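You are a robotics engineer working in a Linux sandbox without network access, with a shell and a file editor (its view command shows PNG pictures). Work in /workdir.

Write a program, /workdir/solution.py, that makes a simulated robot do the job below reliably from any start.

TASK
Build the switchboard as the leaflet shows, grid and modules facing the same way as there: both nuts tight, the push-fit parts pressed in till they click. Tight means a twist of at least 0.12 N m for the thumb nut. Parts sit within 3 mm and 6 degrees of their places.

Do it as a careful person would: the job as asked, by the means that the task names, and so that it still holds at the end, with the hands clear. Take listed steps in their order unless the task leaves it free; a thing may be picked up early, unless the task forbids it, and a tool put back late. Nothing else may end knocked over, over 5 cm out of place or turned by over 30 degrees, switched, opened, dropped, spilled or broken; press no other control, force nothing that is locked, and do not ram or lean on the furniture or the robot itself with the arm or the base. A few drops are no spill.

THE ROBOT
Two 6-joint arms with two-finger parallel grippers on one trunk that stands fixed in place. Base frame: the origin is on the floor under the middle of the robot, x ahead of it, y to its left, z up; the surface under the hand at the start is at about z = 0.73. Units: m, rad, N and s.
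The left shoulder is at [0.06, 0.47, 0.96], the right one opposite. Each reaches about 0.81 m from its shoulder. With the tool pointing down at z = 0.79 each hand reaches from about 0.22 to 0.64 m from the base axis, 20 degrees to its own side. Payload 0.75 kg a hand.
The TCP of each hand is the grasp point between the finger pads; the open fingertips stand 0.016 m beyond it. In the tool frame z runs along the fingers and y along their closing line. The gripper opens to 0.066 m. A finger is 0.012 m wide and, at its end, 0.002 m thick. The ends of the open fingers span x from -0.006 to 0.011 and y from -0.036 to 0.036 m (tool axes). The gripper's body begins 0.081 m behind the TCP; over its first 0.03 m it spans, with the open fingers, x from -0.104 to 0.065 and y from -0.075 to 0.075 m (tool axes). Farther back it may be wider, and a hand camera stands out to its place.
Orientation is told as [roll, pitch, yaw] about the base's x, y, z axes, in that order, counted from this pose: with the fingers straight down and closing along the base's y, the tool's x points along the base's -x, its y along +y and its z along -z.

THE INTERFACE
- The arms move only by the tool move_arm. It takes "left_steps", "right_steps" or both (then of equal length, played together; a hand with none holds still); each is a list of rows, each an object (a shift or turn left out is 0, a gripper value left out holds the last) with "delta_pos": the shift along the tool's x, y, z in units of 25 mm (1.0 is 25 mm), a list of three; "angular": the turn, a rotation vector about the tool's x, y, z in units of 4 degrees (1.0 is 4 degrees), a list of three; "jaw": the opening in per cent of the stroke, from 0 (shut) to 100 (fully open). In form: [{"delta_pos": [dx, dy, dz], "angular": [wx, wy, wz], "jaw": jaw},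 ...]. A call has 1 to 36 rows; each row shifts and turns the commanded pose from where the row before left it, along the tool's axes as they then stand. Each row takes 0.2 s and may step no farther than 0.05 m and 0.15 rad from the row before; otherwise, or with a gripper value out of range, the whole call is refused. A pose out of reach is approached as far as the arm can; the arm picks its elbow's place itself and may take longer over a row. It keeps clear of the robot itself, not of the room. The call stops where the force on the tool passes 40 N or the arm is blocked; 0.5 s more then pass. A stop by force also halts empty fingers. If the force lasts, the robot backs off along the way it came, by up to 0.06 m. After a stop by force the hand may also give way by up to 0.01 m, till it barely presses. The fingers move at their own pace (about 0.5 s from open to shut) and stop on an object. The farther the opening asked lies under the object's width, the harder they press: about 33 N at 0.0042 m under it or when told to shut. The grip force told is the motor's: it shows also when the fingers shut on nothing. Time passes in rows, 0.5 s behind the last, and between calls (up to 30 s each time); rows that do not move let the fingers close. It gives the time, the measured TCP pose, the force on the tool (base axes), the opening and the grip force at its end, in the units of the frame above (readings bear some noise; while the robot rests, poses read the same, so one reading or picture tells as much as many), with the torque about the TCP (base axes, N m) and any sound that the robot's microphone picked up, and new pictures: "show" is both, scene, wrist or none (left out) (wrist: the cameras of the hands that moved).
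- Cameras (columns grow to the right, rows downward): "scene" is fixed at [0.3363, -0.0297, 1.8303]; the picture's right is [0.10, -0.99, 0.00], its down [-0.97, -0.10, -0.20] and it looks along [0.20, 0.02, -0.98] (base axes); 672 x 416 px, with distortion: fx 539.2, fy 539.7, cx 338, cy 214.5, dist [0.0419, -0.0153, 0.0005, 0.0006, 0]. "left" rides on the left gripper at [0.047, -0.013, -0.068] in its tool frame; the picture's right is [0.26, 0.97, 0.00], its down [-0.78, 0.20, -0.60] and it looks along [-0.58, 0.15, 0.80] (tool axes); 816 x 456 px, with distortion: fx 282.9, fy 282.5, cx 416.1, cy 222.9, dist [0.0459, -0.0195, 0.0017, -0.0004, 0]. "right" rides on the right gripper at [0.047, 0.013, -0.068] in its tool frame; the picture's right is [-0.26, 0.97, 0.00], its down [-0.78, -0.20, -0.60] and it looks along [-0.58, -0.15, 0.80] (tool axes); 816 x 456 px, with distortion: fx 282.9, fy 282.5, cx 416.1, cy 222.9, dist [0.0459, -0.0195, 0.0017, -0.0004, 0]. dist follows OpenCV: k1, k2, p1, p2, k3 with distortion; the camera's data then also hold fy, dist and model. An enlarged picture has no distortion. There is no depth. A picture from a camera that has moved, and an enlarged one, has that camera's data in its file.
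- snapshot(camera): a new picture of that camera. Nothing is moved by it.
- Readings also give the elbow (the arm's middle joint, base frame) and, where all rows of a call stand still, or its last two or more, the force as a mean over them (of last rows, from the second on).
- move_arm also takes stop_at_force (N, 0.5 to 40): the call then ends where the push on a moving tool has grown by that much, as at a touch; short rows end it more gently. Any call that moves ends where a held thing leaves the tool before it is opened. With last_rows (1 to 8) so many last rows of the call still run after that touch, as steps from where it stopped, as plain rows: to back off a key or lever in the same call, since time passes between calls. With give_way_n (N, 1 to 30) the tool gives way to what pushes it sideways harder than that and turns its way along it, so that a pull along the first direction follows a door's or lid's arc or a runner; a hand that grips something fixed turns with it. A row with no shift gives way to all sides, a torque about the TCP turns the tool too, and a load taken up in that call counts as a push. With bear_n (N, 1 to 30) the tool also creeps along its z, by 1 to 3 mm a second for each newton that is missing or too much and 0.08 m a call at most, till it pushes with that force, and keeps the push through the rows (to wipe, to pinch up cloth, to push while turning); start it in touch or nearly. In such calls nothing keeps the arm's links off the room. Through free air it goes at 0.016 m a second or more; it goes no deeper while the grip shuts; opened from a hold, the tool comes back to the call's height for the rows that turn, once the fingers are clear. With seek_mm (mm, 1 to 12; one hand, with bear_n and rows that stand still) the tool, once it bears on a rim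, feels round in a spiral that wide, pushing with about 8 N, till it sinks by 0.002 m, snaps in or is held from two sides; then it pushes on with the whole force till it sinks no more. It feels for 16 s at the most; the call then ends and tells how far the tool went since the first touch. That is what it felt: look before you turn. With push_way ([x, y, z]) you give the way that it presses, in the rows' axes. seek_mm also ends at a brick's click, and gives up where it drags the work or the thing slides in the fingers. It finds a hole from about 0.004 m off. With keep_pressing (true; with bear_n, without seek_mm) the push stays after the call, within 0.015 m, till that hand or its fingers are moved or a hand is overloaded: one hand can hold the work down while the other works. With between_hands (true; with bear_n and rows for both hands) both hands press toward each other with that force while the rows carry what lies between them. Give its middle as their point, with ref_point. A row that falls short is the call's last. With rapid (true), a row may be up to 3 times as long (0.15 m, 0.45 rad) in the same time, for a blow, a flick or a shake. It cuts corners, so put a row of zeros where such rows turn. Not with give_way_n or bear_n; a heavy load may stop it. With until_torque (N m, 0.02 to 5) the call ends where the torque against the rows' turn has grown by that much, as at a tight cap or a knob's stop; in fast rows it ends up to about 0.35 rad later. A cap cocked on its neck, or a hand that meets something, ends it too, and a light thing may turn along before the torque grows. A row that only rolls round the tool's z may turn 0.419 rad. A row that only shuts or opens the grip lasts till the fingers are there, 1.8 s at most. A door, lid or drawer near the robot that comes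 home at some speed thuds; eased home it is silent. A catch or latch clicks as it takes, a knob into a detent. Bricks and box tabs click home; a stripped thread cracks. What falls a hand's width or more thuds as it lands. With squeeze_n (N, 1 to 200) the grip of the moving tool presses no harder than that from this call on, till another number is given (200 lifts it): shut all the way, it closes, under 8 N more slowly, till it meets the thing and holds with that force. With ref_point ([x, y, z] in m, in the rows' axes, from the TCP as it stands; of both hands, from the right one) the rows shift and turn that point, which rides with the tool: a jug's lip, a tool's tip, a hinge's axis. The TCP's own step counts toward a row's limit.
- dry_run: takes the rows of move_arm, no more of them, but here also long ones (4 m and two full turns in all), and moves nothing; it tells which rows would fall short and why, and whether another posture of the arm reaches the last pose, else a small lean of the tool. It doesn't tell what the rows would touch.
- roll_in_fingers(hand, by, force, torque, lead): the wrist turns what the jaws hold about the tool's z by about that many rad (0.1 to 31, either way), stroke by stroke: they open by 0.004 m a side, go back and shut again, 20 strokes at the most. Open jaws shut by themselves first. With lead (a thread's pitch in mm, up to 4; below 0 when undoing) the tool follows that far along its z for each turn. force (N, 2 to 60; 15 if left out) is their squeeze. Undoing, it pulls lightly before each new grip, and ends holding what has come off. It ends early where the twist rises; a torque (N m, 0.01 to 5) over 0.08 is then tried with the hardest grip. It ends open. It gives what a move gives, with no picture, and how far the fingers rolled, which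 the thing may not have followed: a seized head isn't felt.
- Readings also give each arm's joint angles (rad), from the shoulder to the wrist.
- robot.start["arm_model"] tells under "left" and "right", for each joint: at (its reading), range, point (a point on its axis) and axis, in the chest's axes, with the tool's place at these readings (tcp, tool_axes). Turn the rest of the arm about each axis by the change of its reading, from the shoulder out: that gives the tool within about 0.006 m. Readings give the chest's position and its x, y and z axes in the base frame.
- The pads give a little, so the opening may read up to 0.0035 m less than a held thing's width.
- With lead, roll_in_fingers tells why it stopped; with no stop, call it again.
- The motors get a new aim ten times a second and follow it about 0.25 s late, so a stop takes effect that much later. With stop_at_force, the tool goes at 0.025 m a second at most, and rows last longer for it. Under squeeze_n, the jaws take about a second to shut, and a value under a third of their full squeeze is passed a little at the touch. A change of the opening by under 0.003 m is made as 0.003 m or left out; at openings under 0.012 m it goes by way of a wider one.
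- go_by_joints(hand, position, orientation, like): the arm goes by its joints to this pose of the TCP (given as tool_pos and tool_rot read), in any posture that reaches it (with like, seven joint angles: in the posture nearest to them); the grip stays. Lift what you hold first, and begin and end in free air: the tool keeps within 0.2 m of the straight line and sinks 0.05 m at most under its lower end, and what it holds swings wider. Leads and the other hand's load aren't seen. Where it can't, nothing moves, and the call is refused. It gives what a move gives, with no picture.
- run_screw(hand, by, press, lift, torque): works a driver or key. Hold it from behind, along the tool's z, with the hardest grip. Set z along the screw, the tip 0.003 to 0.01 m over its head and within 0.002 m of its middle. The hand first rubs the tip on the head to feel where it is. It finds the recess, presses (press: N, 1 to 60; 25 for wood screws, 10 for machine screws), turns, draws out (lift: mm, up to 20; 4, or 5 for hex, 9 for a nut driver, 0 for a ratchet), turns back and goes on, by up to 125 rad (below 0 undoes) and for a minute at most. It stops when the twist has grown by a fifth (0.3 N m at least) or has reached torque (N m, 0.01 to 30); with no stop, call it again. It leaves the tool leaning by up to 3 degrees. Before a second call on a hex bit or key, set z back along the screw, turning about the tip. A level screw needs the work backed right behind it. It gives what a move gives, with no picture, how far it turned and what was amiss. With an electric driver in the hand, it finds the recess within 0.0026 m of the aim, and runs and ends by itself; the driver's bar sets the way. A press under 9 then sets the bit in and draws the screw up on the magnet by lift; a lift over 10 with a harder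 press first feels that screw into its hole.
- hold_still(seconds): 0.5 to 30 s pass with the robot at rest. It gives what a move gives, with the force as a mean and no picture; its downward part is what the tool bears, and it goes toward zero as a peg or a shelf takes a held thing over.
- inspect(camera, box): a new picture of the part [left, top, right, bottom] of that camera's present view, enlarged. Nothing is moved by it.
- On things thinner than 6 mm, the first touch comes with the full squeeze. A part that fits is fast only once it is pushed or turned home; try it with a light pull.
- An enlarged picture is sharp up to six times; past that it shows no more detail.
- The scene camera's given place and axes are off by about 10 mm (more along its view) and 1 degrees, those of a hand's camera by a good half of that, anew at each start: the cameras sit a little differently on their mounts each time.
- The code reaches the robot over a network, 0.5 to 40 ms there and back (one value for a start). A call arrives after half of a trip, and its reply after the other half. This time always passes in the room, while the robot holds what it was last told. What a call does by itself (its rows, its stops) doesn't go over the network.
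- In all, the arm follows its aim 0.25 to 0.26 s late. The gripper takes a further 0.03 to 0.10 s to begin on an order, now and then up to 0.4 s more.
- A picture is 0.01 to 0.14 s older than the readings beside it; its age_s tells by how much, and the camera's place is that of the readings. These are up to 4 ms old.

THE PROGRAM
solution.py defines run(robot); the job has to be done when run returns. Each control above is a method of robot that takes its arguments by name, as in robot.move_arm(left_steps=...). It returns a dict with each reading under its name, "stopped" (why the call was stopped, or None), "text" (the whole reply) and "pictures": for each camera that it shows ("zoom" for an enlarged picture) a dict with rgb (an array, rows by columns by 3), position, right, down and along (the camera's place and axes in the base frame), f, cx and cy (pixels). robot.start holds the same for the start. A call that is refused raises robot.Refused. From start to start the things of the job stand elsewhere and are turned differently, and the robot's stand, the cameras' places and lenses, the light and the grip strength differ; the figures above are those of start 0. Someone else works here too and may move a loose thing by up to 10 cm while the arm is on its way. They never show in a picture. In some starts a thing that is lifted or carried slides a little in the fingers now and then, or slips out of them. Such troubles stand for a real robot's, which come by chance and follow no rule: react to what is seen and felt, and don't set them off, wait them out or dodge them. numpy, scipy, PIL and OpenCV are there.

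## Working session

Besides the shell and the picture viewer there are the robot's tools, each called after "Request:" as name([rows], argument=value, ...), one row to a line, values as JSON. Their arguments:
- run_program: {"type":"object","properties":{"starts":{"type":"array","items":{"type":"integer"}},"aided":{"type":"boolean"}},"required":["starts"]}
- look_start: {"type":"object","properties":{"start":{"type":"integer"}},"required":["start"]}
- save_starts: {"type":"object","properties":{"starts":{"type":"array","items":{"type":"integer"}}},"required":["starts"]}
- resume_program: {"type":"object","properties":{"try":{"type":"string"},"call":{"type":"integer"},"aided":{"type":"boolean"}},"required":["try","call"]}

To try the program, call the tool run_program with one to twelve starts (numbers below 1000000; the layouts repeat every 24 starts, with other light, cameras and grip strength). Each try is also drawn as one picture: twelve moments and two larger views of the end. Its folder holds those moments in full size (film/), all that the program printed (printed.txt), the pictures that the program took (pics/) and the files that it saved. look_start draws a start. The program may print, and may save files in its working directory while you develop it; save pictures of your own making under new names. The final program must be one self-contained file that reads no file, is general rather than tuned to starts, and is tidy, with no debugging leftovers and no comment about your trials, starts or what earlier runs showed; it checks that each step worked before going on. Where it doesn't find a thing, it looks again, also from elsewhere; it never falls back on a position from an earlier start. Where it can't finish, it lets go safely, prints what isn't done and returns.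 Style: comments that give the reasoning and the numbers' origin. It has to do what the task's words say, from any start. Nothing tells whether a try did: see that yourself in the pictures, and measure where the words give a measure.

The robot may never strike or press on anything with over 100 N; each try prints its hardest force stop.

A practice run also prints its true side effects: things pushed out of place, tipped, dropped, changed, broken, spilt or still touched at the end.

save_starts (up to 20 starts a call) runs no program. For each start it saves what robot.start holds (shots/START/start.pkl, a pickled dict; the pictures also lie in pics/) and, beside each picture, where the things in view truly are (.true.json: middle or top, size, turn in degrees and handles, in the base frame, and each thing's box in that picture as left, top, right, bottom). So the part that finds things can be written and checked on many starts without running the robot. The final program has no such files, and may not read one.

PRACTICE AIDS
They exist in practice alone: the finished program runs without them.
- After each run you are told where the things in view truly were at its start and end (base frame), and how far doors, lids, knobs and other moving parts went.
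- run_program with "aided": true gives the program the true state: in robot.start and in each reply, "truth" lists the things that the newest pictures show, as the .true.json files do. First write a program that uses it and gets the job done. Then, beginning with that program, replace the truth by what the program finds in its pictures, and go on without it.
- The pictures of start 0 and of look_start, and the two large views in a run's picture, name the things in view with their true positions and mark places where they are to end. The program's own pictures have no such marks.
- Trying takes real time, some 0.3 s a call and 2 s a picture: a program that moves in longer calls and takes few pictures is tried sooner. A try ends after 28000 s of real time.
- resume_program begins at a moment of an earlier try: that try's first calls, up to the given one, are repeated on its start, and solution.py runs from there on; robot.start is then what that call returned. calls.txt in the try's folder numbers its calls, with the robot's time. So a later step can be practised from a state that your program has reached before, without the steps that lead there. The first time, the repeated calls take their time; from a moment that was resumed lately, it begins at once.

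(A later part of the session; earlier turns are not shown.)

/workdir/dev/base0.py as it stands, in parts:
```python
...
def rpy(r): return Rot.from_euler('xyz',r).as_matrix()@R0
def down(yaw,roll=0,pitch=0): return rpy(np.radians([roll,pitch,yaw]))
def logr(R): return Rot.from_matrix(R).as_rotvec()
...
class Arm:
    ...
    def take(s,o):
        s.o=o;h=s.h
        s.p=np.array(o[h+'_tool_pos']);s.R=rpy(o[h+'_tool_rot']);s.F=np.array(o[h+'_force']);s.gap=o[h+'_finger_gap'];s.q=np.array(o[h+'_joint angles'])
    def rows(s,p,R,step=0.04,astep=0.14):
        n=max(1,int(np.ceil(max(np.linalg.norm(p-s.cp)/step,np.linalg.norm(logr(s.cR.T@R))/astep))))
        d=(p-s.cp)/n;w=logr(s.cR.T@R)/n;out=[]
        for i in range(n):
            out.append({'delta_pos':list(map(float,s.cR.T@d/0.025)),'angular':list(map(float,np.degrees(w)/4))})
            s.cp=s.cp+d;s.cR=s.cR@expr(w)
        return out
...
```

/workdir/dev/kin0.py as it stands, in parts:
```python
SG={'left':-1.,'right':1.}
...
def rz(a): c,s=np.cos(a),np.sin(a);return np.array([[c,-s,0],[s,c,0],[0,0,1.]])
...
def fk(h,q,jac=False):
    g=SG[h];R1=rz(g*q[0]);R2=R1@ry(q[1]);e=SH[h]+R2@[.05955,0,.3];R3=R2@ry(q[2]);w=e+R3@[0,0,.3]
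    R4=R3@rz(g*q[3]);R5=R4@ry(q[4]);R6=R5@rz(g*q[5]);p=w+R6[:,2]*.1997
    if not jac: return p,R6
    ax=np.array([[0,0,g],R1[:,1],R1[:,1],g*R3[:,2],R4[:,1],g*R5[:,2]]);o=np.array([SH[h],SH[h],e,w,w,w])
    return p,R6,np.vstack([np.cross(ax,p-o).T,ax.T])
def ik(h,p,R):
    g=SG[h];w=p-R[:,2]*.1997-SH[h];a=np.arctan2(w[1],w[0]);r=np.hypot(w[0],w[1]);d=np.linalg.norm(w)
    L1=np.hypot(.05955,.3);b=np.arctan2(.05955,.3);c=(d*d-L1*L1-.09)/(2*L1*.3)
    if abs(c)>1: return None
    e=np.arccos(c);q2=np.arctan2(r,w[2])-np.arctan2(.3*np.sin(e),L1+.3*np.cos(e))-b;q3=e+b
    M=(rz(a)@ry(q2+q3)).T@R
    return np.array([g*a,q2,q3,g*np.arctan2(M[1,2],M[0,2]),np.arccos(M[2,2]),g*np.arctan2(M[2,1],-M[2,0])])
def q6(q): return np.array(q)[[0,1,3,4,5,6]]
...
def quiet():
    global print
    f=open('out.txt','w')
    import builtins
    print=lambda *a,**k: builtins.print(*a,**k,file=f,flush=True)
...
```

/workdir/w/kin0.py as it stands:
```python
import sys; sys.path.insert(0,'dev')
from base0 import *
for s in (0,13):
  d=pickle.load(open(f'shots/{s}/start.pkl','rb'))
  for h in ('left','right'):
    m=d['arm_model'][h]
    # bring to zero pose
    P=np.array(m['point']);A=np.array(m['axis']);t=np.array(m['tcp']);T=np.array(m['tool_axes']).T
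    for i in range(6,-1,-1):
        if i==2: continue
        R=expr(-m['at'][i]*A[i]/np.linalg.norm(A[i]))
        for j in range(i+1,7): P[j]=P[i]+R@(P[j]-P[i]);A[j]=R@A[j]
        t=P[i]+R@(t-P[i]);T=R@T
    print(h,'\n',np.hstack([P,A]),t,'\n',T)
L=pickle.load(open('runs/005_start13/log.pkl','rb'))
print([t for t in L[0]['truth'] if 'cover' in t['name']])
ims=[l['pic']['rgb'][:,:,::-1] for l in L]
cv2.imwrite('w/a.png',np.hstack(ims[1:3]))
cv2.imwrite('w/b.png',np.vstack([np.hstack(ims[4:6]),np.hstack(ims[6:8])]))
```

View /workdir/w/a.png

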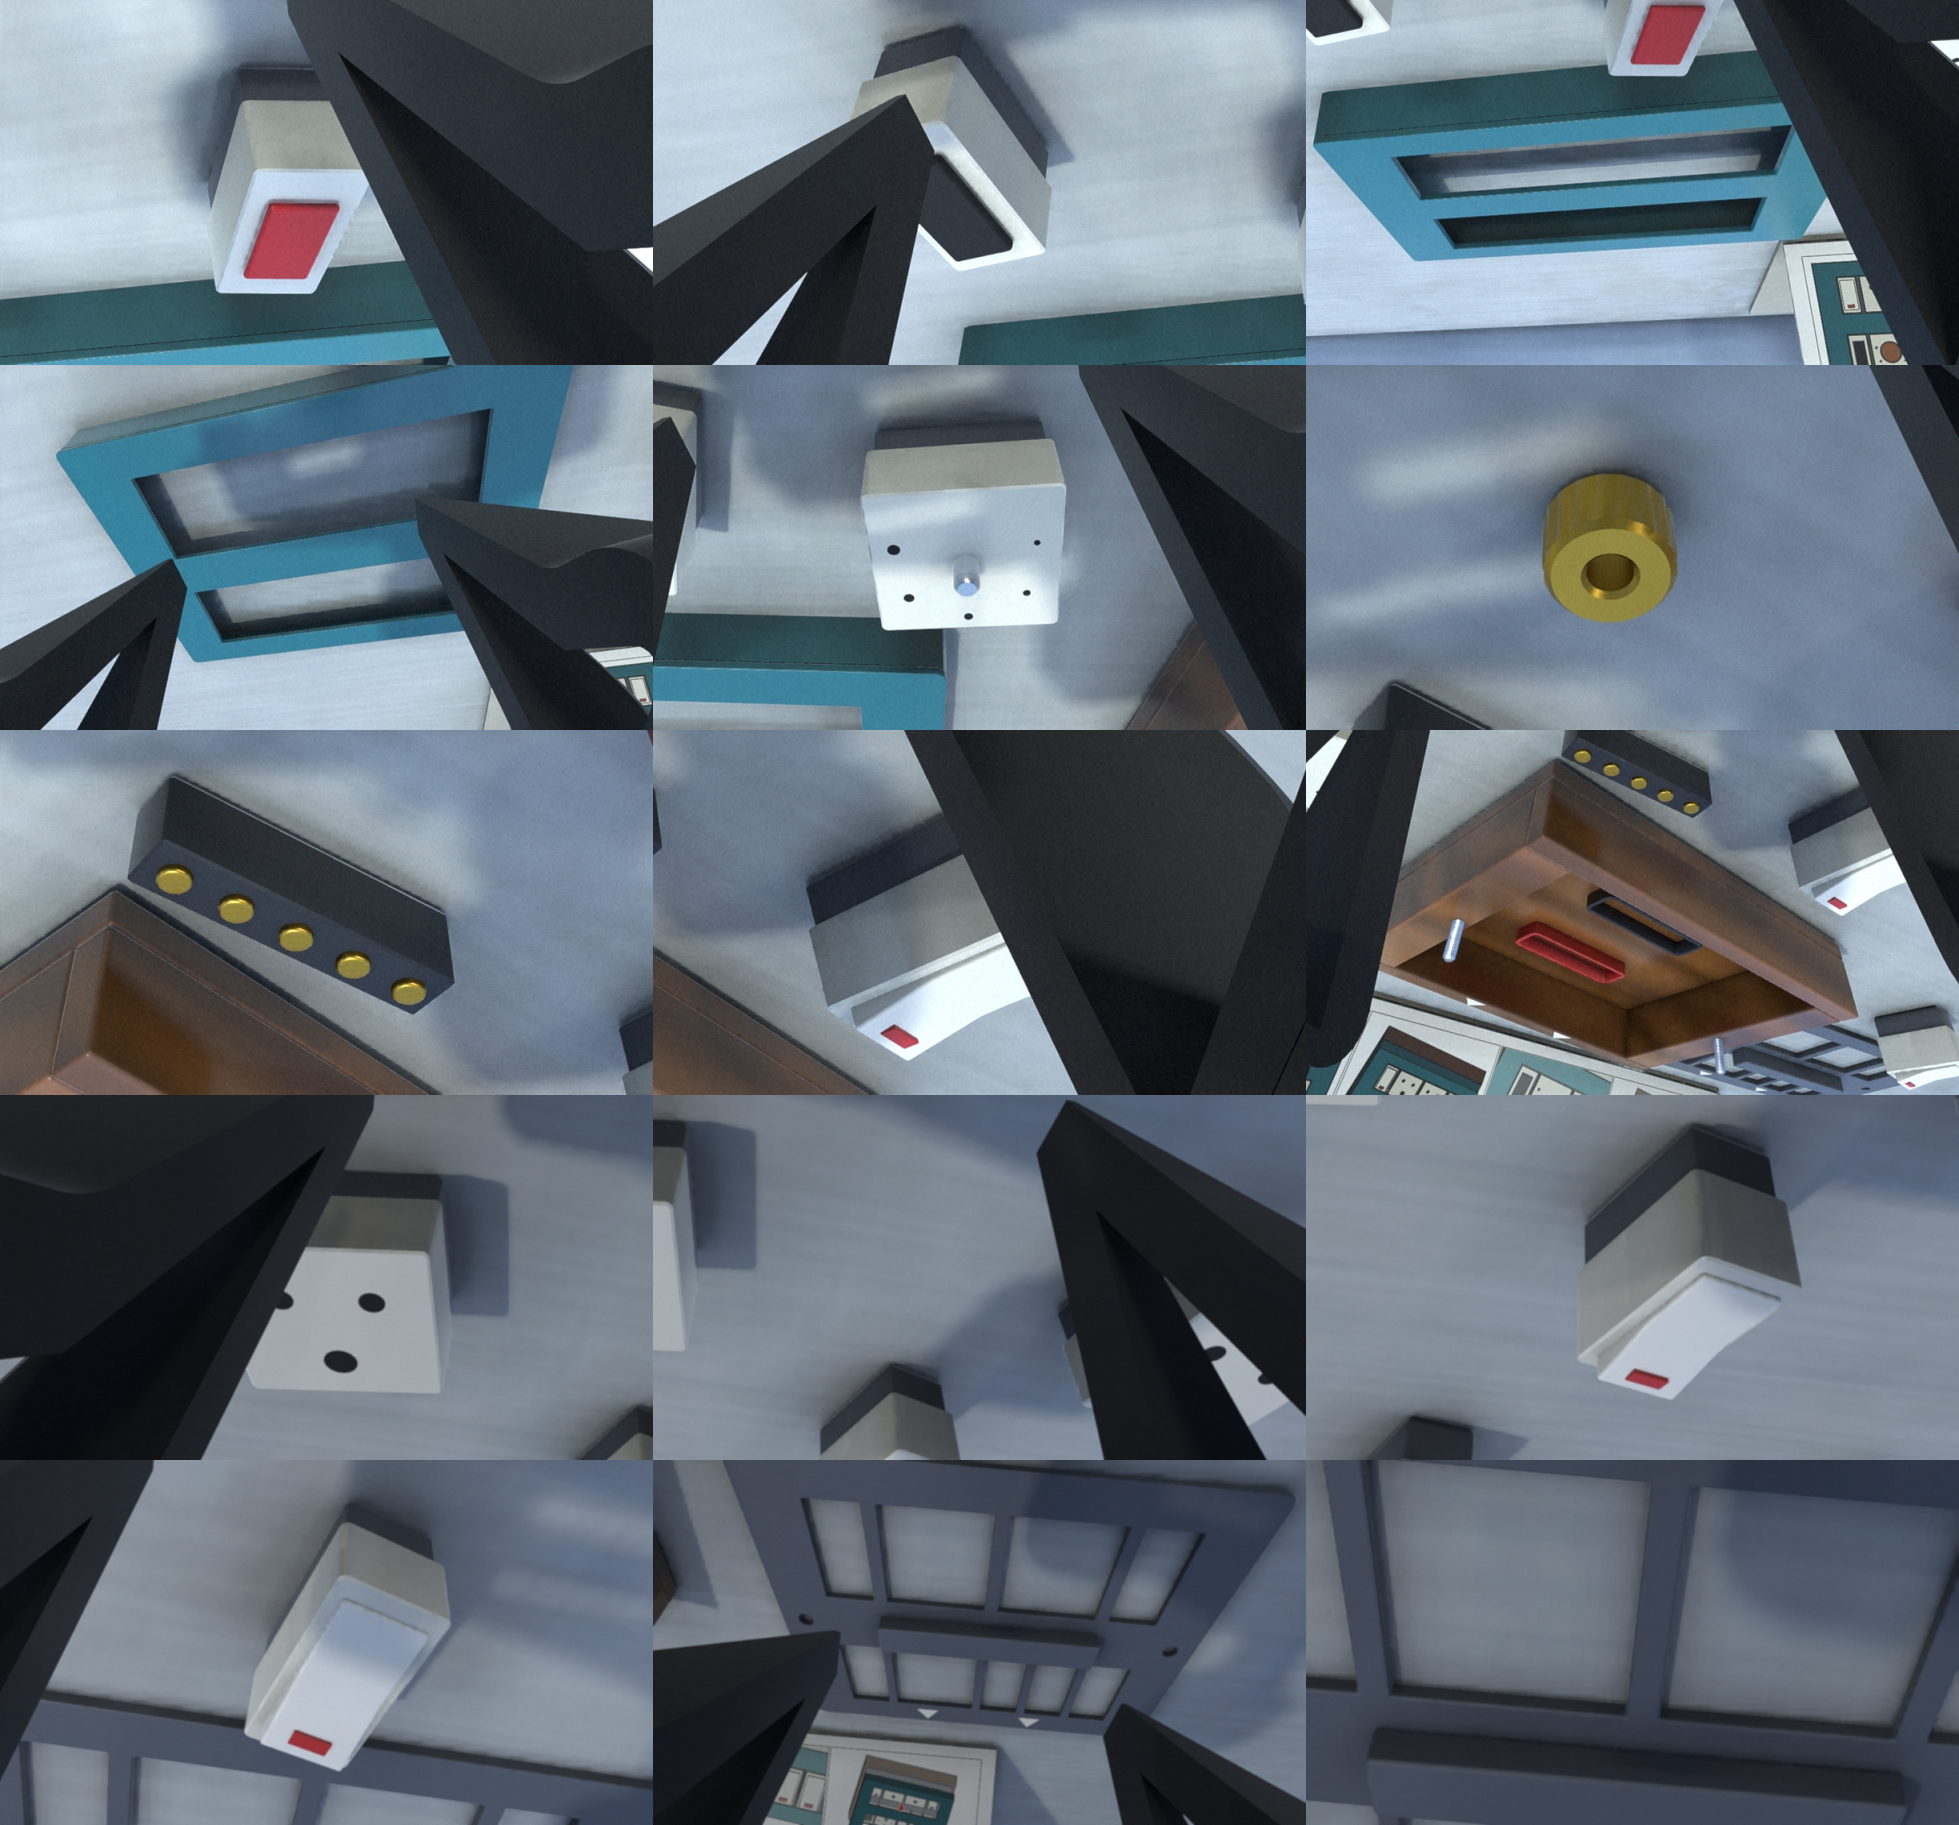

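```bash
cd /workdir && cat >> dev/kin0.py <<'E'
def jrows(A,qs):
    out=[]
    for q in qs: out+=A.rows(*fk(A.h,q))
    return out
E
cat dev/base0.py dev/kin0.py - > solution.py <<'E'
def run(robot):
    quiet()
    L=Arm(robot,'left');R=Arm(robot,'right')
    J=[]
    rng=np.random.default_rng(0)
    def rec(tag):
        for A in (L,R): J.append(dict(tag=tag,h=A.h,qc=ik(A.h,A.cp,A.cR),o={k:v for k,v in A.o.items() if k not in('pictures','truth')}))
    for A,p,y in ((R,[.42,-.2,.86],90),(L,[.3,.03,.86],-90)):
        A.take(robot.go_by_joints(hand=A.h,position=p,orientation=[0,0,np.radians(y)]));A.cp=np.array(p);A.cR=down(y)
    Q={A.h:ik(A.h,A.cp,A.cR) for A in (L,R)}
    amp=np.array([1,1,-1,1,1,1.])
    def mv(ds,tag):
        a=jrows(L,[Q['left']+d*amp for d in ds]);b=jrows(R,[Q['right']+d*amp for d in ds])
        n=max(len(a),len(b));z=[{'delta_pos':[0,0,0]}]
        o=robot.move_arm(left_steps=a+z*(n-len(a)),right_steps=b+z*(n-len(b)));L.take(o);R.take(o);rec(tag)
    mv([-.03,-.06,-.03,0],'init')
    for i in range(1,16): mv([i*.0015],'A+')
    mv([-.03],'rev')
    for i in range(1,16): mv([-.03-i*.0015],'A-')
    for sg in (1,-1):
        for i in range(8):
            t=rng.uniform(-.004,.004,6)
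            mv([t-sg*k for k in (.03,.06,.06,.03,0)],'Bfast%d'%sg)
        for i in range(8):
            t=rng.uniform(-.004,.004,6)
            mv([t-sg*k for k in (.03,.06,.06,.03,.02,.012,.008,.004,.002,0)],'Bslow%d'%sg)
    for i in range(8):
        t=rng.uniform(-.004,.004,6)
        w=np.array([.01,.035,.015,.012,.015,.012])
        mv([t+w*(-1)**k*(1-k/14) for k in range(15) for _ in (0,1)],'dither')
    pickle.dump(J,open('j.pkl','wb'))
E
cat > w/j.py <<'E'
import sys; sys.path.insert(0,'dev')
exec(open('dev/base0.py').read()+open('dev/kin0.py').read())
J=pickle.load(open(sys.argv[1]+'/j.pkl','rb'))
for a in zip(J[::2],J[1::2]):
    s='%-8s'%a[0]['tag']
    for j in a:
        o=j['o'];h=j['h'];q=q6(o[h+'_joint angles'])
        s+=' '.join('%5.1f'%x for x in (j['qc']-q)*1e3)+'  |'
    print(s)
E
```

```text
(no output)
```

Request:
run_program(starts=[3])

```text
start 3: the program ran to its end; ended at 147 s after 74 calls; force stops 0; side effects: none; picture: runs/008_start3/film.png
truly, at the start (base frame, m): switchboard case middle [0.602, 0.011, 0.755], turned -94.0 degrees; module grid middle [0.702, 0.242, 0.737], turned -93.0 degrees; red terminal bar middle [0.442, 0.054, 0.738], turned -82.0 degrees; black terminal bar middle [0.48, -0.051, 0.738], turned -65.0 degrees; thumb nut middle [0.442, -0.157, 0.735], turned -62.0 degrees; thumb nut middle [0.585, -0.287, 0.735], turned -114.0 degrees; pilot module middle [0.566, -0.234, 0.746], turned -96.0 degrees; switch module middle [0.566, 0.329, 0.747], turned -80.0 degrees; switch module middle [0.485, 0.216, 0.747], turned -67.0 degrees; fan regulator middle [0.575, -0.175, 0.749], turned -78.0 degrees; fuse module middle [0.522, -0.331, 0.746], turned -92.0 degrees; switch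 module middle [0.569, 0.258, 0.747], turned -109.0 degrees; outlet module middle [0.458, 0.294, 0.745], turned -83.0 degrees; outlet module middle [0.377, 0.131, 0.745], turned -125.0 degrees; switch module middle [0.556, 0.163, 0.747], turned -77.0 degrees; regulator knob middle [0.402, -0.179, 0.737], turned -97.0 degrees
truly, at the end (base frame, m): switchboard case middle [0.602, 0.011, 0.755], turned -94.0 degrees; module grid middle [0.702, 0.242, 0.737], turned -93.0 degrees; red terminal bar middle [0.442, 0.054, 0.738], turned -82.0 degrees; black terminal bar middle [0.48, -0.051, 0.738], turned -65.0 degrees; thumb nut middle [0.442, -0.157, 0.735], turned -62.0 degrees; thumb nut middle [0.585, -0.287, 0.735], turned -114.0 degrees; pilot module middle [0.566, -0.234, 0.746], turned -96.0 degrees; switch module middle [0.566, 0.329, 0.747], turned -80.0 degrees; switch module middle [0.485, 0.216, 0.747], turned -67.0 degrees; fan regulator middle [0.575, -0.175, 0.749], turned -78.0 degrees; fuse module middle [0.522, -0.331, 0.746], turned -92.0 degrees; switch module middle [0.569, 0.258, 0.747], turned -109.0 degrees; outlet module middle [0.458, 0.294, 0.745], turned -83.0 degrees; outlet module middle [0.377, 0.131, 0.745], turned -125.0 degrees; switch module middle [0.556, 0.163, 0.747], turned -77.0 degrees; regulator knob middle [0.402, -0.179, 0.737], turned -97.0 degrees
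```

```bash
cd /workdir; python3 w/j.py runs/008_start3
```

```text
init      3.4  -5.5 -13.8   9.0   3.9   1.7  |  2.5  -2.3 -16.4   5.0   2.2   7.7  |
A+        0.9  -6.0 -11.3   8.5   1.4  -0.8  |  1.0  -3.8 -13.9   4.5   3.7   6.2  |
A+        1.4  -4.5 -11.8  10.0   2.9   0.7  |  2.5  -2.3 -15.4   3.0   5.2   4.7  |
A+        0.9  -3.0 -13.3   2.5   4.4   1.2  |  2.0  -0.8 -16.9   2.5   6.7   2.2  |
A+        0.4  -3.5 -14.8   4.0   5.9   2.7  |  3.5  -4.3 -13.4   4.0   1.2   1.7  |
A+       -0.1  -2.0 -16.3   5.5   7.4   2.2  |  2.0  -4.8 -12.9   5.5   2.7   3.2  |
A+        0.4  -7.5  -8.8   4.0  -1.1  -0.3  | -0.5  -3.3 -14.4   7.0   4.2   1.7  |
A+        1.9  -7.0  -8.3   5.5   0.4   1.2  |  1.0  -1.8 -15.9   8.5   5.7   3.2  |
A+        1.4  -5.5  -9.8   7.0   1.9   2.7  | -0.5  -0.3 -17.4  10.0   7.2   0.7  |
A+        0.9  -4.0 -11.3   8.5   3.4   4.2  |  1.0  -7.8  -6.9  -0.5  -3.3   2.2  |
A+        0.4  -2.5 -12.8  10.0   4.9   2.7  |  0.5  -6.3  -8.4   3.0   0.2   2.7  |
A+        0.9  -3.0 -14.3  11.5   6.4  -2.8  |  0.0  -4.8  -9.9   4.5   1.7   4.2  |
A+        2.4  -3.5 -12.8   1.0   1.9   0.7  |  1.5  -3.3 -11.4   2.0   3.2   5.7  |
A+        1.9  -4.0 -12.3   2.5   3.4   2.2  |  3.0  -6.8  -7.9   2.5  -2.3   7.2  |
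A+       -0.6  -2.5 -13.8   4.0   4.9  -0.3  |  3.5  -7.3  -9.4   2.0  -0.8   8.7  |
A+        0.9  -1.0 -15.3   5.5   6.4   1.2  |  3.0  -5.8 -10.9   3.5   0.7   8.2  |
rev      -3.6 -51.5  11.2  -6.0 -18.1  -4.3  | -4.5 -47.3  10.6   0.0  -9.8  -4.3  |
A-       -0.1 -48.0   3.7  -5.5  -8.6  -1.8  | -2.0 -45.8   8.1  -0.5  -8.3  -3.8  |
A-       -1.6 -47.5   3.2  -0.0  -7.1  -1.3  | -0.5 -45.3   7.6  -2.0  -7.8  -2.3  |
A-       -3.1 -47.0   1.7  -1.5  -6.6  -1.8  |  0.0 -46.8   9.1  -3.5  -9.3  -3.8  |
A-       -2.6 -48.5   1.2  -3.0  -8.1  -1.3  | -1.5 -41.3   2.6   2.0  -1.8  -1.3  |
A-       -1.1 -50.0   2.7  -4.5  -9.6   1.2  | -3.0 -41.8   4.1   0.5  -1.3  -1.8  |
A-       -2.6 -49.5   4.2  -1.0 -11.1  -0.3  | -2.5 -43.3   5.6  -1.0  -2.8  -1.3  |
A-       -2.1 -51.0   5.7  -0.5 -12.6  -1.8  | -1.0 -42.8   5.1  -2.5  -4.3   1.2  |
A-       -0.6 -49.5   4.2  -2.0  -5.1  -3.3  | -0.5 -44.3   6.6  -4.0  -5.8   0.7  |
A-       -2.1 -47.0   3.7  -3.5  -4.6  -3.8  |  0.0 -45.8   8.1  -5.5  -7.3   1.2  |
A-       -1.6 -48.5   5.2  -5.0  -6.1  -3.3  | -1.5 -42.3   0.6  -1.0  -0.8  -0.3  |
A-       -1.1 -47.0  -2.3   0.5  -0.6   0.2  | -3.0 -41.8   2.1  -2.5  -2.3  -1.8  |
A-       -1.6 -46.5  -2.8  -1.0  -2.1   0.7  | -1.5 -43.3   3.6  -4.0  -3.8  -3.3  |
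A-       -1.1 -48.0  -2.3  -2.5  -3.6   1.2  | -1.0 -42.8   5.1  -5.5  -5.3  -2.8  |
A-       -0.6 -47.5  -0.8  -4.0  -5.1   2.7  | -2.5 -44.3   4.6   1.0  -6.8  -4.3  |
A-       -0.1 -49.0   0.7  -5.5  -6.6   3.2  | -2.0 -42.8   5.1  -0.5  -6.3  -3.8  |
Bfast1    4.5  -0.3 -20.1   8.1   9.4   5.0  |  2.6  -7.1  -8.7   8.1   4.7  -1.0  |
Bfast1    4.3  -1.6 -16.2   1.5   7.4   7.7  |  0.4  -0.5 -18.7   6.5   8.8   2.7  |
Bfast1    4.3  -4.2  -8.7   6.4  -2.2  11.0  |  2.4  -2.0 -11.2   2.4  -1.9   0.0  |
Bfast1    3.8  -3.1 -12.0   6.0   3.3   4.8  |  0.9  -0.9 -17.6   4.0   7.6   2.9  |
Bfast1    4.4   0.6 -17.8   3.8   5.4   5.9  |  5.4  -1.2 -15.3   3.8   5.7   7.9  |
Bfast1    5.0  -4.4  -8.9   4.8   0.1   3.1  |  1.0  -3.2 -11.4   8.8   4.4  -1.8  |
Bfast1    3.3  -2.4 -13.3   3.9   5.5   5.2  |  2.4  -4.2 -12.8   1.9   4.8   3.3  |
Bfast1    4.2  -6.8  -8.9   5.1   1.7   5.6  |  2.3  -3.6 -13.5   6.1   6.1   2.7  |
Bslow1    2.1  -4.8  -9.1   6.9  -2.1   8.1  |  1.2  -4.6  -7.7   4.9   0.3  -0.8  |
Bslow1    2.1  -1.3 -11.4   2.4   1.7   1.1  | -1.8  -5.1 -12.0   5.4   4.1   1.1  |
Bslow1    2.7  -0.9 -13.5   3.6   3.3   6.0  | -1.3  -6.7  -8.1   7.6  -0.4  -5.9  |
Bslow1    4.0  -3.9 -12.7   3.8   2.9   8.1  | -0.9  -6.8  -4.3   5.8  -1.7  -7.9  |
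Bslow1    5.0  -6.8  -8.8   2.4  -2.2   8.6  |  1.0  -6.7  -5.4   2.4  -3.8  -0.3  |
Bslow1    5.0  -3.8 -10.9  -2.0   0.1   5.9  | -3.9  -4.6 -11.4  10.0   4.5  -3.0  |
Bslow1    4.8   1.4 -20.5   1.5   8.8   5.5  |  0.8  -5.4 -11.0   3.5   3.2  -2.5  |
Bslow1    2.9  -5.7 -11.9  -2.1  -1.3   1.3  | -1.1  -6.5  -3.5   2.9  -5.9  -3.6  |
Bfast-1  -1.4 -46.7  -2.9  -2.4  -5.3  -2.5  | -5.3 -47.5  10.5  -4.4  -5.9  -4.4  |
Bfast-1  -1.1 -49.1   2.1  -4.7  -7.6   0.1  | -7.1 -47.9  11.5   2.3  -8.2  -8.8  |
Bfast-1  -0.2 -48.6   3.3  -5.8  -8.4   0.8  | -6.2 -47.4  12.7   3.2 -11.0  -9.2  |
Bfast-1  -3.5 -50.4   5.8  -1.5  -9.4  -3.8  | -5.4 -45.2  10.2  -0.5  -9.0  -7.8  |
Bfast-1   0.2 -53.0   8.5  -6.5 -12.0   1.6  | -5.7 -47.8  11.9  -1.5  -6.7 -11.4  |
Bfast-1  -5.4 -49.7   5.2   0.3  -9.4  -8.9  | -4.4 -47.5  11.6  -1.7  -9.1  -3.9  |
Bfast-1  -1.1 -50.0   1.9  -7.7  -4.6  -1.3  | -2.0 -44.8   6.3  -5.7  -7.2  -1.3  |
Bfast-1  -3.9 -51.5   8.8  -2.2 -13.3  -5.2  | -5.8 -46.3  11.2   0.8  -9.0  -5.1  |
Bslow-1  -2.3 -49.2   3.8  -0.4 -10.8   0.3  | -3.2 -48.0  15.3  -0.4 -15.4  -4.7  |
Bslow-1  -2.5 -48.6   1.6  -3.8  -6.9  -1.7  | -6.4 -48.4  15.0   4.2 -13.6  -3.7  |
Bslow-1  -4.0 -50.5   1.3  -1.5  -8.1  -2.9  | -3.9 -47.3  15.7  -1.5 -15.7  -4.9  |
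Bslow-1  -0.6 -48.7   2.0  -4.5  -7.0   0.6  | -4.6 -43.5  11.4  -4.5  -9.6  -8.4  |
Bslow-1  -0.5 -50.4   3.4  -6.0  -6.6   4.1  | -6.4 -45.2  16.9   1.0 -16.2  -7.8  |
Bslow-1  -0.5 -45.0  -4.2  -5.3  -1.7  -1.4  | -6.5 -46.8  17.3   1.7 -16.4  -7.3  |
Bslow-1  -0.7 -51.5   5.1  -0.6 -10.4  -1.0  | -6.6 -42.3  12.5  -0.6 -13.0  -8.0  |
Bslow-1  -1.4 -47.2  -0.3  -6.4  -5.6   1.9  | -5.3 -46.0  16.2   0.6 -17.2  -7.1  |
dither    1.6 -26.8  -6.7  -1.4   0.9   3.8  | -2.3 -24.6   2.8   2.6  -4.7  -5.1  |
dither    0.3 -23.8  -7.4   0.5  -3.7  -0.8  | -0.7 -22.6   3.1   0.5 -11.4  -4.7  |
dither    2.1 -25.7  -8.5  -0.4  -2.1   1.6  | -4.9 -23.5   2.9   3.6 -12.8  -7.3  |
dither    0.9 -22.4 -10.3  -0.2   3.6   0.8  | -1.1 -24.2   1.1   1.8 -11.1  -1.1  |
dither    2.4 -21.7  -8.1   2.1   1.2   1.7  | -2.5 -24.5   1.3   2.1  -9.4  -3.3  |
dither    0.0 -22.9  -9.8  -0.9   3.9   2.0  | -1.9 -22.7   3.7   4.1 -12.8  -3.0  |
dither    0.8 -25.9  -6.5  -0.3  -0.1   2.0  | -3.1 -22.7   1.0   4.7  -9.7  -5.0  |
dither    2.2 -23.8  -7.4   0.5  -2.2   3.6  | -1.8 -23.7   2.1   2.5  -5.8  -1.4  |
```

```bash
cd /workdir && cat > w/j.py <<'E'
import sys; sys.path.insert(0,'dev')
exec(open('dev/base0.py').read()+open('dev/kin0.py').read())
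J=pickle.load(open(sys.argv[1]+'/j.pkl','rb'))
import collections
G=collections.defaultdict(list)
for a in zip(J[::2],J[1::2]):
    s='%-8s'%a[0]['tag']
    for j in a:
        o=j['o'];h=j['h'];p,R=fk(h,j['qc']);B=rz(SG[h]*j['qc'][0])
        e=np.r_[B.T@(o[h+'_tool_pos']-p)*1e3,B.T@logr(rpy(o[h+'_tool_rot'])@R.T)*1e3]
        G[h,j['tag']].append(e)
        s+=' '.join('%5.1f'%x for x in e)+'  |'
    if s[0]=='A': print(s)
for k,v in G.items(): print(k,np.round(np.mean(v,0),1),np.round(np.std(v,0),2))
print(sorted(set(j['o']['left_joint angles'][0] for j in J)))
E
python3 w/j.py runs/008_start3
```

```text
A+       -3.4   1.9  -5.6   7.3  13.5  -2.8  | -4.6  -1.5  -5.5  -4.3  14.5   5.9  |
A+       -3.6   2.0  -5.5   9.1  12.9  -3.3  | -4.6  -1.4  -5.4  -1.4  13.6   1.6  |
A+       -3.6   1.4  -5.3   2.9  12.1   0.2  | -4.7  -1.7  -5.1  -2.7  12.1   0.3  |
A+       -3.8   1.2  -5.9   4.3  10.6  -4.4  | -4.7  -2.0  -5.3  -1.7  15.2   1.0  |
A+       -3.9   1.1  -5.5   5.6   9.1  -4.9  | -4.6  -1.3  -5.5  -4.6  14.9   3.7  |
A+       -3.9   1.0  -5.7   3.2  17.5   0.6  | -4.3  -1.2  -5.4  -5.9  13.4   4.4  |
A+       -3.4   1.5  -6.3   4.6  16.0  -1.9  | -4.5  -1.8  -5.3  -7.2  11.9   5.1  |
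A+       -3.5   1.7  -5.8   5.9  14.5  -4.5  | -4.7  -1.3  -4.9  -8.5  10.4   5.8  |
A+       -3.4   1.8  -5.4   7.3  13.0  -5.0  | -4.2  -0.2  -5.2   0.0  16.5   0.5  |
A+       -3.4   1.7  -5.0   8.7  11.5  -5.6  | -3.9  -0.7  -4.9  -2.7  14.8   3.2  |
A+       -3.5   2.2  -5.4   9.1  10.5   0.9  | -3.7  -1.2  -4.6  -3.9  13.3   3.9  |
A+       -3.8   1.1  -5.5  -1.2  12.7   2.5  | -4.1  -1.1  -4.8  -1.0  12.3   1.6  |
A+       -3.7   1.0  -5.1   0.2  11.1   1.0  | -4.1  -1.9  -5.3  -0.1  16.7   2.3  |
A+       -3.7   1.0  -5.0   2.5  11.4   0.4  | -4.0  -2.1  -5.7  -1.5  16.6   4.0  |
A+       -3.7   1.7  -5.1   3.8   9.9  -0.1  | -4.3  -2.0  -5.4  -2.8  15.0   6.7  |
A-       -5.3  -1.3 -22.7  -5.0  52.2   4.4  | -3.3   1.2 -18.5   0.7  46.1  -1.8  |
A-       -5.4  -0.9 -23.1  -0.5  51.4   1.0  | -3.1   0.5 -18.2   2.5  44.8  -2.5  |
A-       -6.0  -1.8 -23.5  -1.0  52.3  -0.4  | -3.0   0.9 -18.2   2.7  44.6  -3.3  |
A-       -5.8  -2.1 -23.9  -2.3  53.8   0.2  | -3.5   0.4 -17.9  -0.1  40.2   1.1  |
A-       -6.0  -1.6 -24.0  -3.6  55.2   0.9  | -3.4   1.3 -18.0   0.1  40.0   0.3  |
A-       -5.6  -0.8 -23.4   0.7  54.4   0.5  | -3.3   1.5 -18.4   1.4  41.4  -0.5  |
A-       -5.6  -0.9 -23.5  -0.6  55.8   1.1  | -3.5   1.2 -17.9   1.5  41.2   0.8  |
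A-       -5.0  -0.6 -24.0  -2.7  50.6   4.7  | -3.4   1.2 -18.2   2.8  42.7  -0.0  |
A-       -5.1  -1.1 -23.0  -3.3  49.3   3.3  | -3.2   1.3 -18.5   4.0  44.1  -0.8  |
A-       -4.8  -1.2 -23.6  -4.7  50.7   3.9  | -3.8   1.4 -18.0   1.4  39.7   1.5  |
A-       -5.7  -0.4 -23.6  -0.0  48.4   1.5  | -3.8   1.7 -18.3   3.3  42.0  -0.3  |
A-       -5.9  -1.3 -23.8  -1.3  49.9  -1.8  | -3.7   1.8 -18.6   4.6  43.4  -3.1  |
A-       -5.9  -1.4 -24.1  -2.6  51.3  -1.2  | -3.6   1.8 -17.8   4.8  43.2  -5.9  |
A-       -5.9  -0.9 -23.8  -5.1  51.1  -0.6  | -3.7   0.6 -18.2  -0.4  44.0  -1.7  |
A-       -5.7  -1.1 -24.2  -6.4  52.5   0.1  | -3.7   1.3 -17.4   0.1  42.3  -2.4  |
('left', 'init') [-3.9  2.7 -6.1  7.7 14.  -2.2] [0. 0. 0. 0. 0. 0.]
('right', 'init') [-5.3 -2.2 -5.1 -3.  16.   5.1] [0. 0. 0. 0. 0. 0.]
('left', 'A+') [-3.6  1.5 -5.5  4.9 12.4 -1.8] [0.17 0.4  0.35 3.01 2.22 2.62]
('right', 'A+') [-4.3 -1.4 -5.2 -3.2 14.1  3.3] [0.32 0.51 0.3  2.43 1.82 1.98]
('left', 'rev') [ -5.3  -2.6 -22.6  -5.3  57.6   2.9] [0. 0. 0. 0. 0. 0.]
('right', 'rev') [ -3.5   1.9 -18.5   1.2  47.1  -1.1] [0. 0. 0. 0. 0. 0.]
('left', 'A-') [ -5.6  -1.2 -23.6  -2.6  51.9   1.2] [0.37 0.44 0.42 2.04 2.07 1.95]
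('right', 'A-') [ -3.5   1.2 -18.1   2.   42.6  -1.3] [0.23 0.42 0.3  1.66 1.83 1.91]
('left', 'Bfast1') [-3.6  3.  -5.1  4.  11.3 -2.9] [0.41 0.54 0.44 1.97 1.79 2.19]
('right', 'Bfast1') [-4.  -1.9 -4.9 -4.3 11.3  1.4] [0.49 0.46 0.33 1.95 1.47 1.68]
('left', 'Bslow1') [-3.7  2.1 -5.2  1.7 12.8 -2.7] [0.17 0.66 0.43 2.39 2.64 3.99]
('right', 'Bslow1') [-3.3 -0.5 -4.6 -4.1 12.9 -0.7] [0.16 0.4  0.32 2.3  2.38 2.96]
('left', 'Bfast-1') [ -6.2  -1.8 -24.1  -3.8  54.6   2.7] [0.62 0.57 0.37 2.19 1.33 1.8 ]
('right', 'Bfast-1') [ -2.9   2.5 -18.1   1.2  43.3  -2.9] [0.37 0.29 0.27 2.74 0.91 1.76]
('left', 'Bslow-1') [ -6.4  -1.4 -23.9  -4.2  54.    1.4] [0.21 0.27 0.3  2.51 1.32 1.8 ]
('right', 'Bslow-1') [ -2.8   2.4 -16.8   0.3  46.   -2.6] [0.18 0.36 0.4  2.37 2.1  2.25]
('left', 'dither') [ -5.    0.8 -14.3  -0.2  31.3   0.6] [0.35 0.51 0.74 1.04 2.79 1.02]
('right', 'dither') [ -3.8   0.5 -10.1  -2.1  31.3  -1.6] [0.58 0.43 0.47 1.13 1.91 1.86]
[1.019, 1.021, 1.023, 1.025, 1.026, 1.028, 1.03, 1.033, 1.035, 1.038, 1.04, 1.045, 1.065, 1.066, 1.068, 1.07, 1.072, 1.073, 1.075, 1.077, 1.079, 1.08, 1.082, 1.084, 1.086, 1.087, 1.089, 1.093]
```

```bash
cd /workdir && cat > w/rect.py <<'E'
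import sys; sys.path.insert(0,'dev')
from base0 import *
L=pickle.load(open('runs/006_start13/log.pkl','rb'))
print([(l['tag'],round(l['pic']['f'])) for l in L])
def rect(l,corners,size,ppm,pad=6):
    w,h=size
    dst=np.float32([[pad,pad],[pad+w,pad],[pad+w,pad+h],[pad,pad+h]])*ppm
    H=cv2.getPerspectiveTransform(np.float32(corners),dst)
    im=cv2.warpPerspective(l['pic']['rgb'][:,:,::-1],H,(int((w+2*pad)*ppm),int((h+2*pad)*ppm)),flags=cv2.INTER_CUBIC)
    return im
cv2.imwrite('w/a.png',cv2.resize(L[-1]['pic']['rgb'][:,:,::-1],None,fx=1.5,fy=1.5,interpolation=cv2.INTER_CUBIC))
for l in L[3:-1]:
    im=l['pic']['rgb'];print(l['tag'],np.median(im.reshape(-1,3),0))
a=np.hstack([l['pic']['rgb'][88:328,216:456] for l in L[3:-1]])
for n,(x,y) in dict(redtop=(88,152),brass=(105,145),blacktop=(335,145),nut=(575,135),white=(835,100),red=(835,150),rocker=(1050,120),whiteside=(1330,222),black=(1560,150),dot=(1775,100),knob=(2025,150),table=(1000,200),shadow=(780,160)).items(): print(n,a[y-1:y+2,x-1:x+2].mean((0,1)).round())
for i in (1,2,-1):
    im=L[i]['pic']['rgb'];print(L[i]['tag'],[tuple(int(v) for v in im[y,336]) for y in range(40,416,25)])
E
python3 w/rect.py
```

```text
[('', 560), ('switchboard case', 2081), ('module grid', 2083), ('red terminal bar', 3334), ('black terminal bar', 3334), ('thumb nut', 3330), ('pilot module', 3334), ('switch module', 3334), ('fan regulator', 3330), ('fuse module', 3338), ('outlet module', 3338), ('regulator knob', 3334), ('cover', 2084)]
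red terminal bar [132. 142. 155.]
black terminal bar [119. 127. 137.]
thumb nut [131. 141. 152.]
pilot module [124. 133. 145.]
switch module [114. 126. 144.]
fan regulator [118. 127. 138.]
fuse module [137. 148. 162.]
outlet module [119. 131. 147.]
regulator knob [141. 151. 164.]
redtop [136.  69.  75.]
brass [211. 178.  72.]
blacktop [62. 67. 77.]
nut [228. 192.  77.]
white [176. 185. 194.]
red [158.  52.  66.]
rocker [168. 181. 199.]
whiteside [134. 140. 143.]
black [41. 45. 51.]
dot [32. 36. 43.]
knob [155. 143. 140.]
table [107. 119. 135.]
shadow [55. 63. 75.]
switchboard case [(124, 133, 149), (111, 122, 134), (79, 68, 71), (53, 33, 17), (73, 67, 76), (131, 55, 64), (76, 64, 67), (99, 83, 82), (77, 68, 74), (36, 37, 44), (80, 68, 70), (80, 72, 75), (86, 73, 73), (70, 71, 76), (108, 113, 124), (105, 112, 125)]
module grid [(132, 140, 146), (88, 95, 102), (101, 110, 123), (62, 70, 87), (80, 86, 93), (54, 59, 69), (53, 60, 76), (66, 73, 92), (51, 60, 75), (62, 70, 89), (74, 82, 93), (65, 72, 83), (58, 67, 86), (99, 110, 124), (53, 65, 80), (136, 147, 160)]
cover [(131, 143, 160), (127, 141, 158), (127, 139, 157), (44, 94, 118), (27, 34, 40), (115, 125, 138), (125, 138, 152), (57, 90, 110), (47, 94, 119), (82, 87, 91), (116, 127, 139), (120, 131, 144), (49, 96, 120), (68, 109, 129), (108, 117, 128), (123, 133, 146)]
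```

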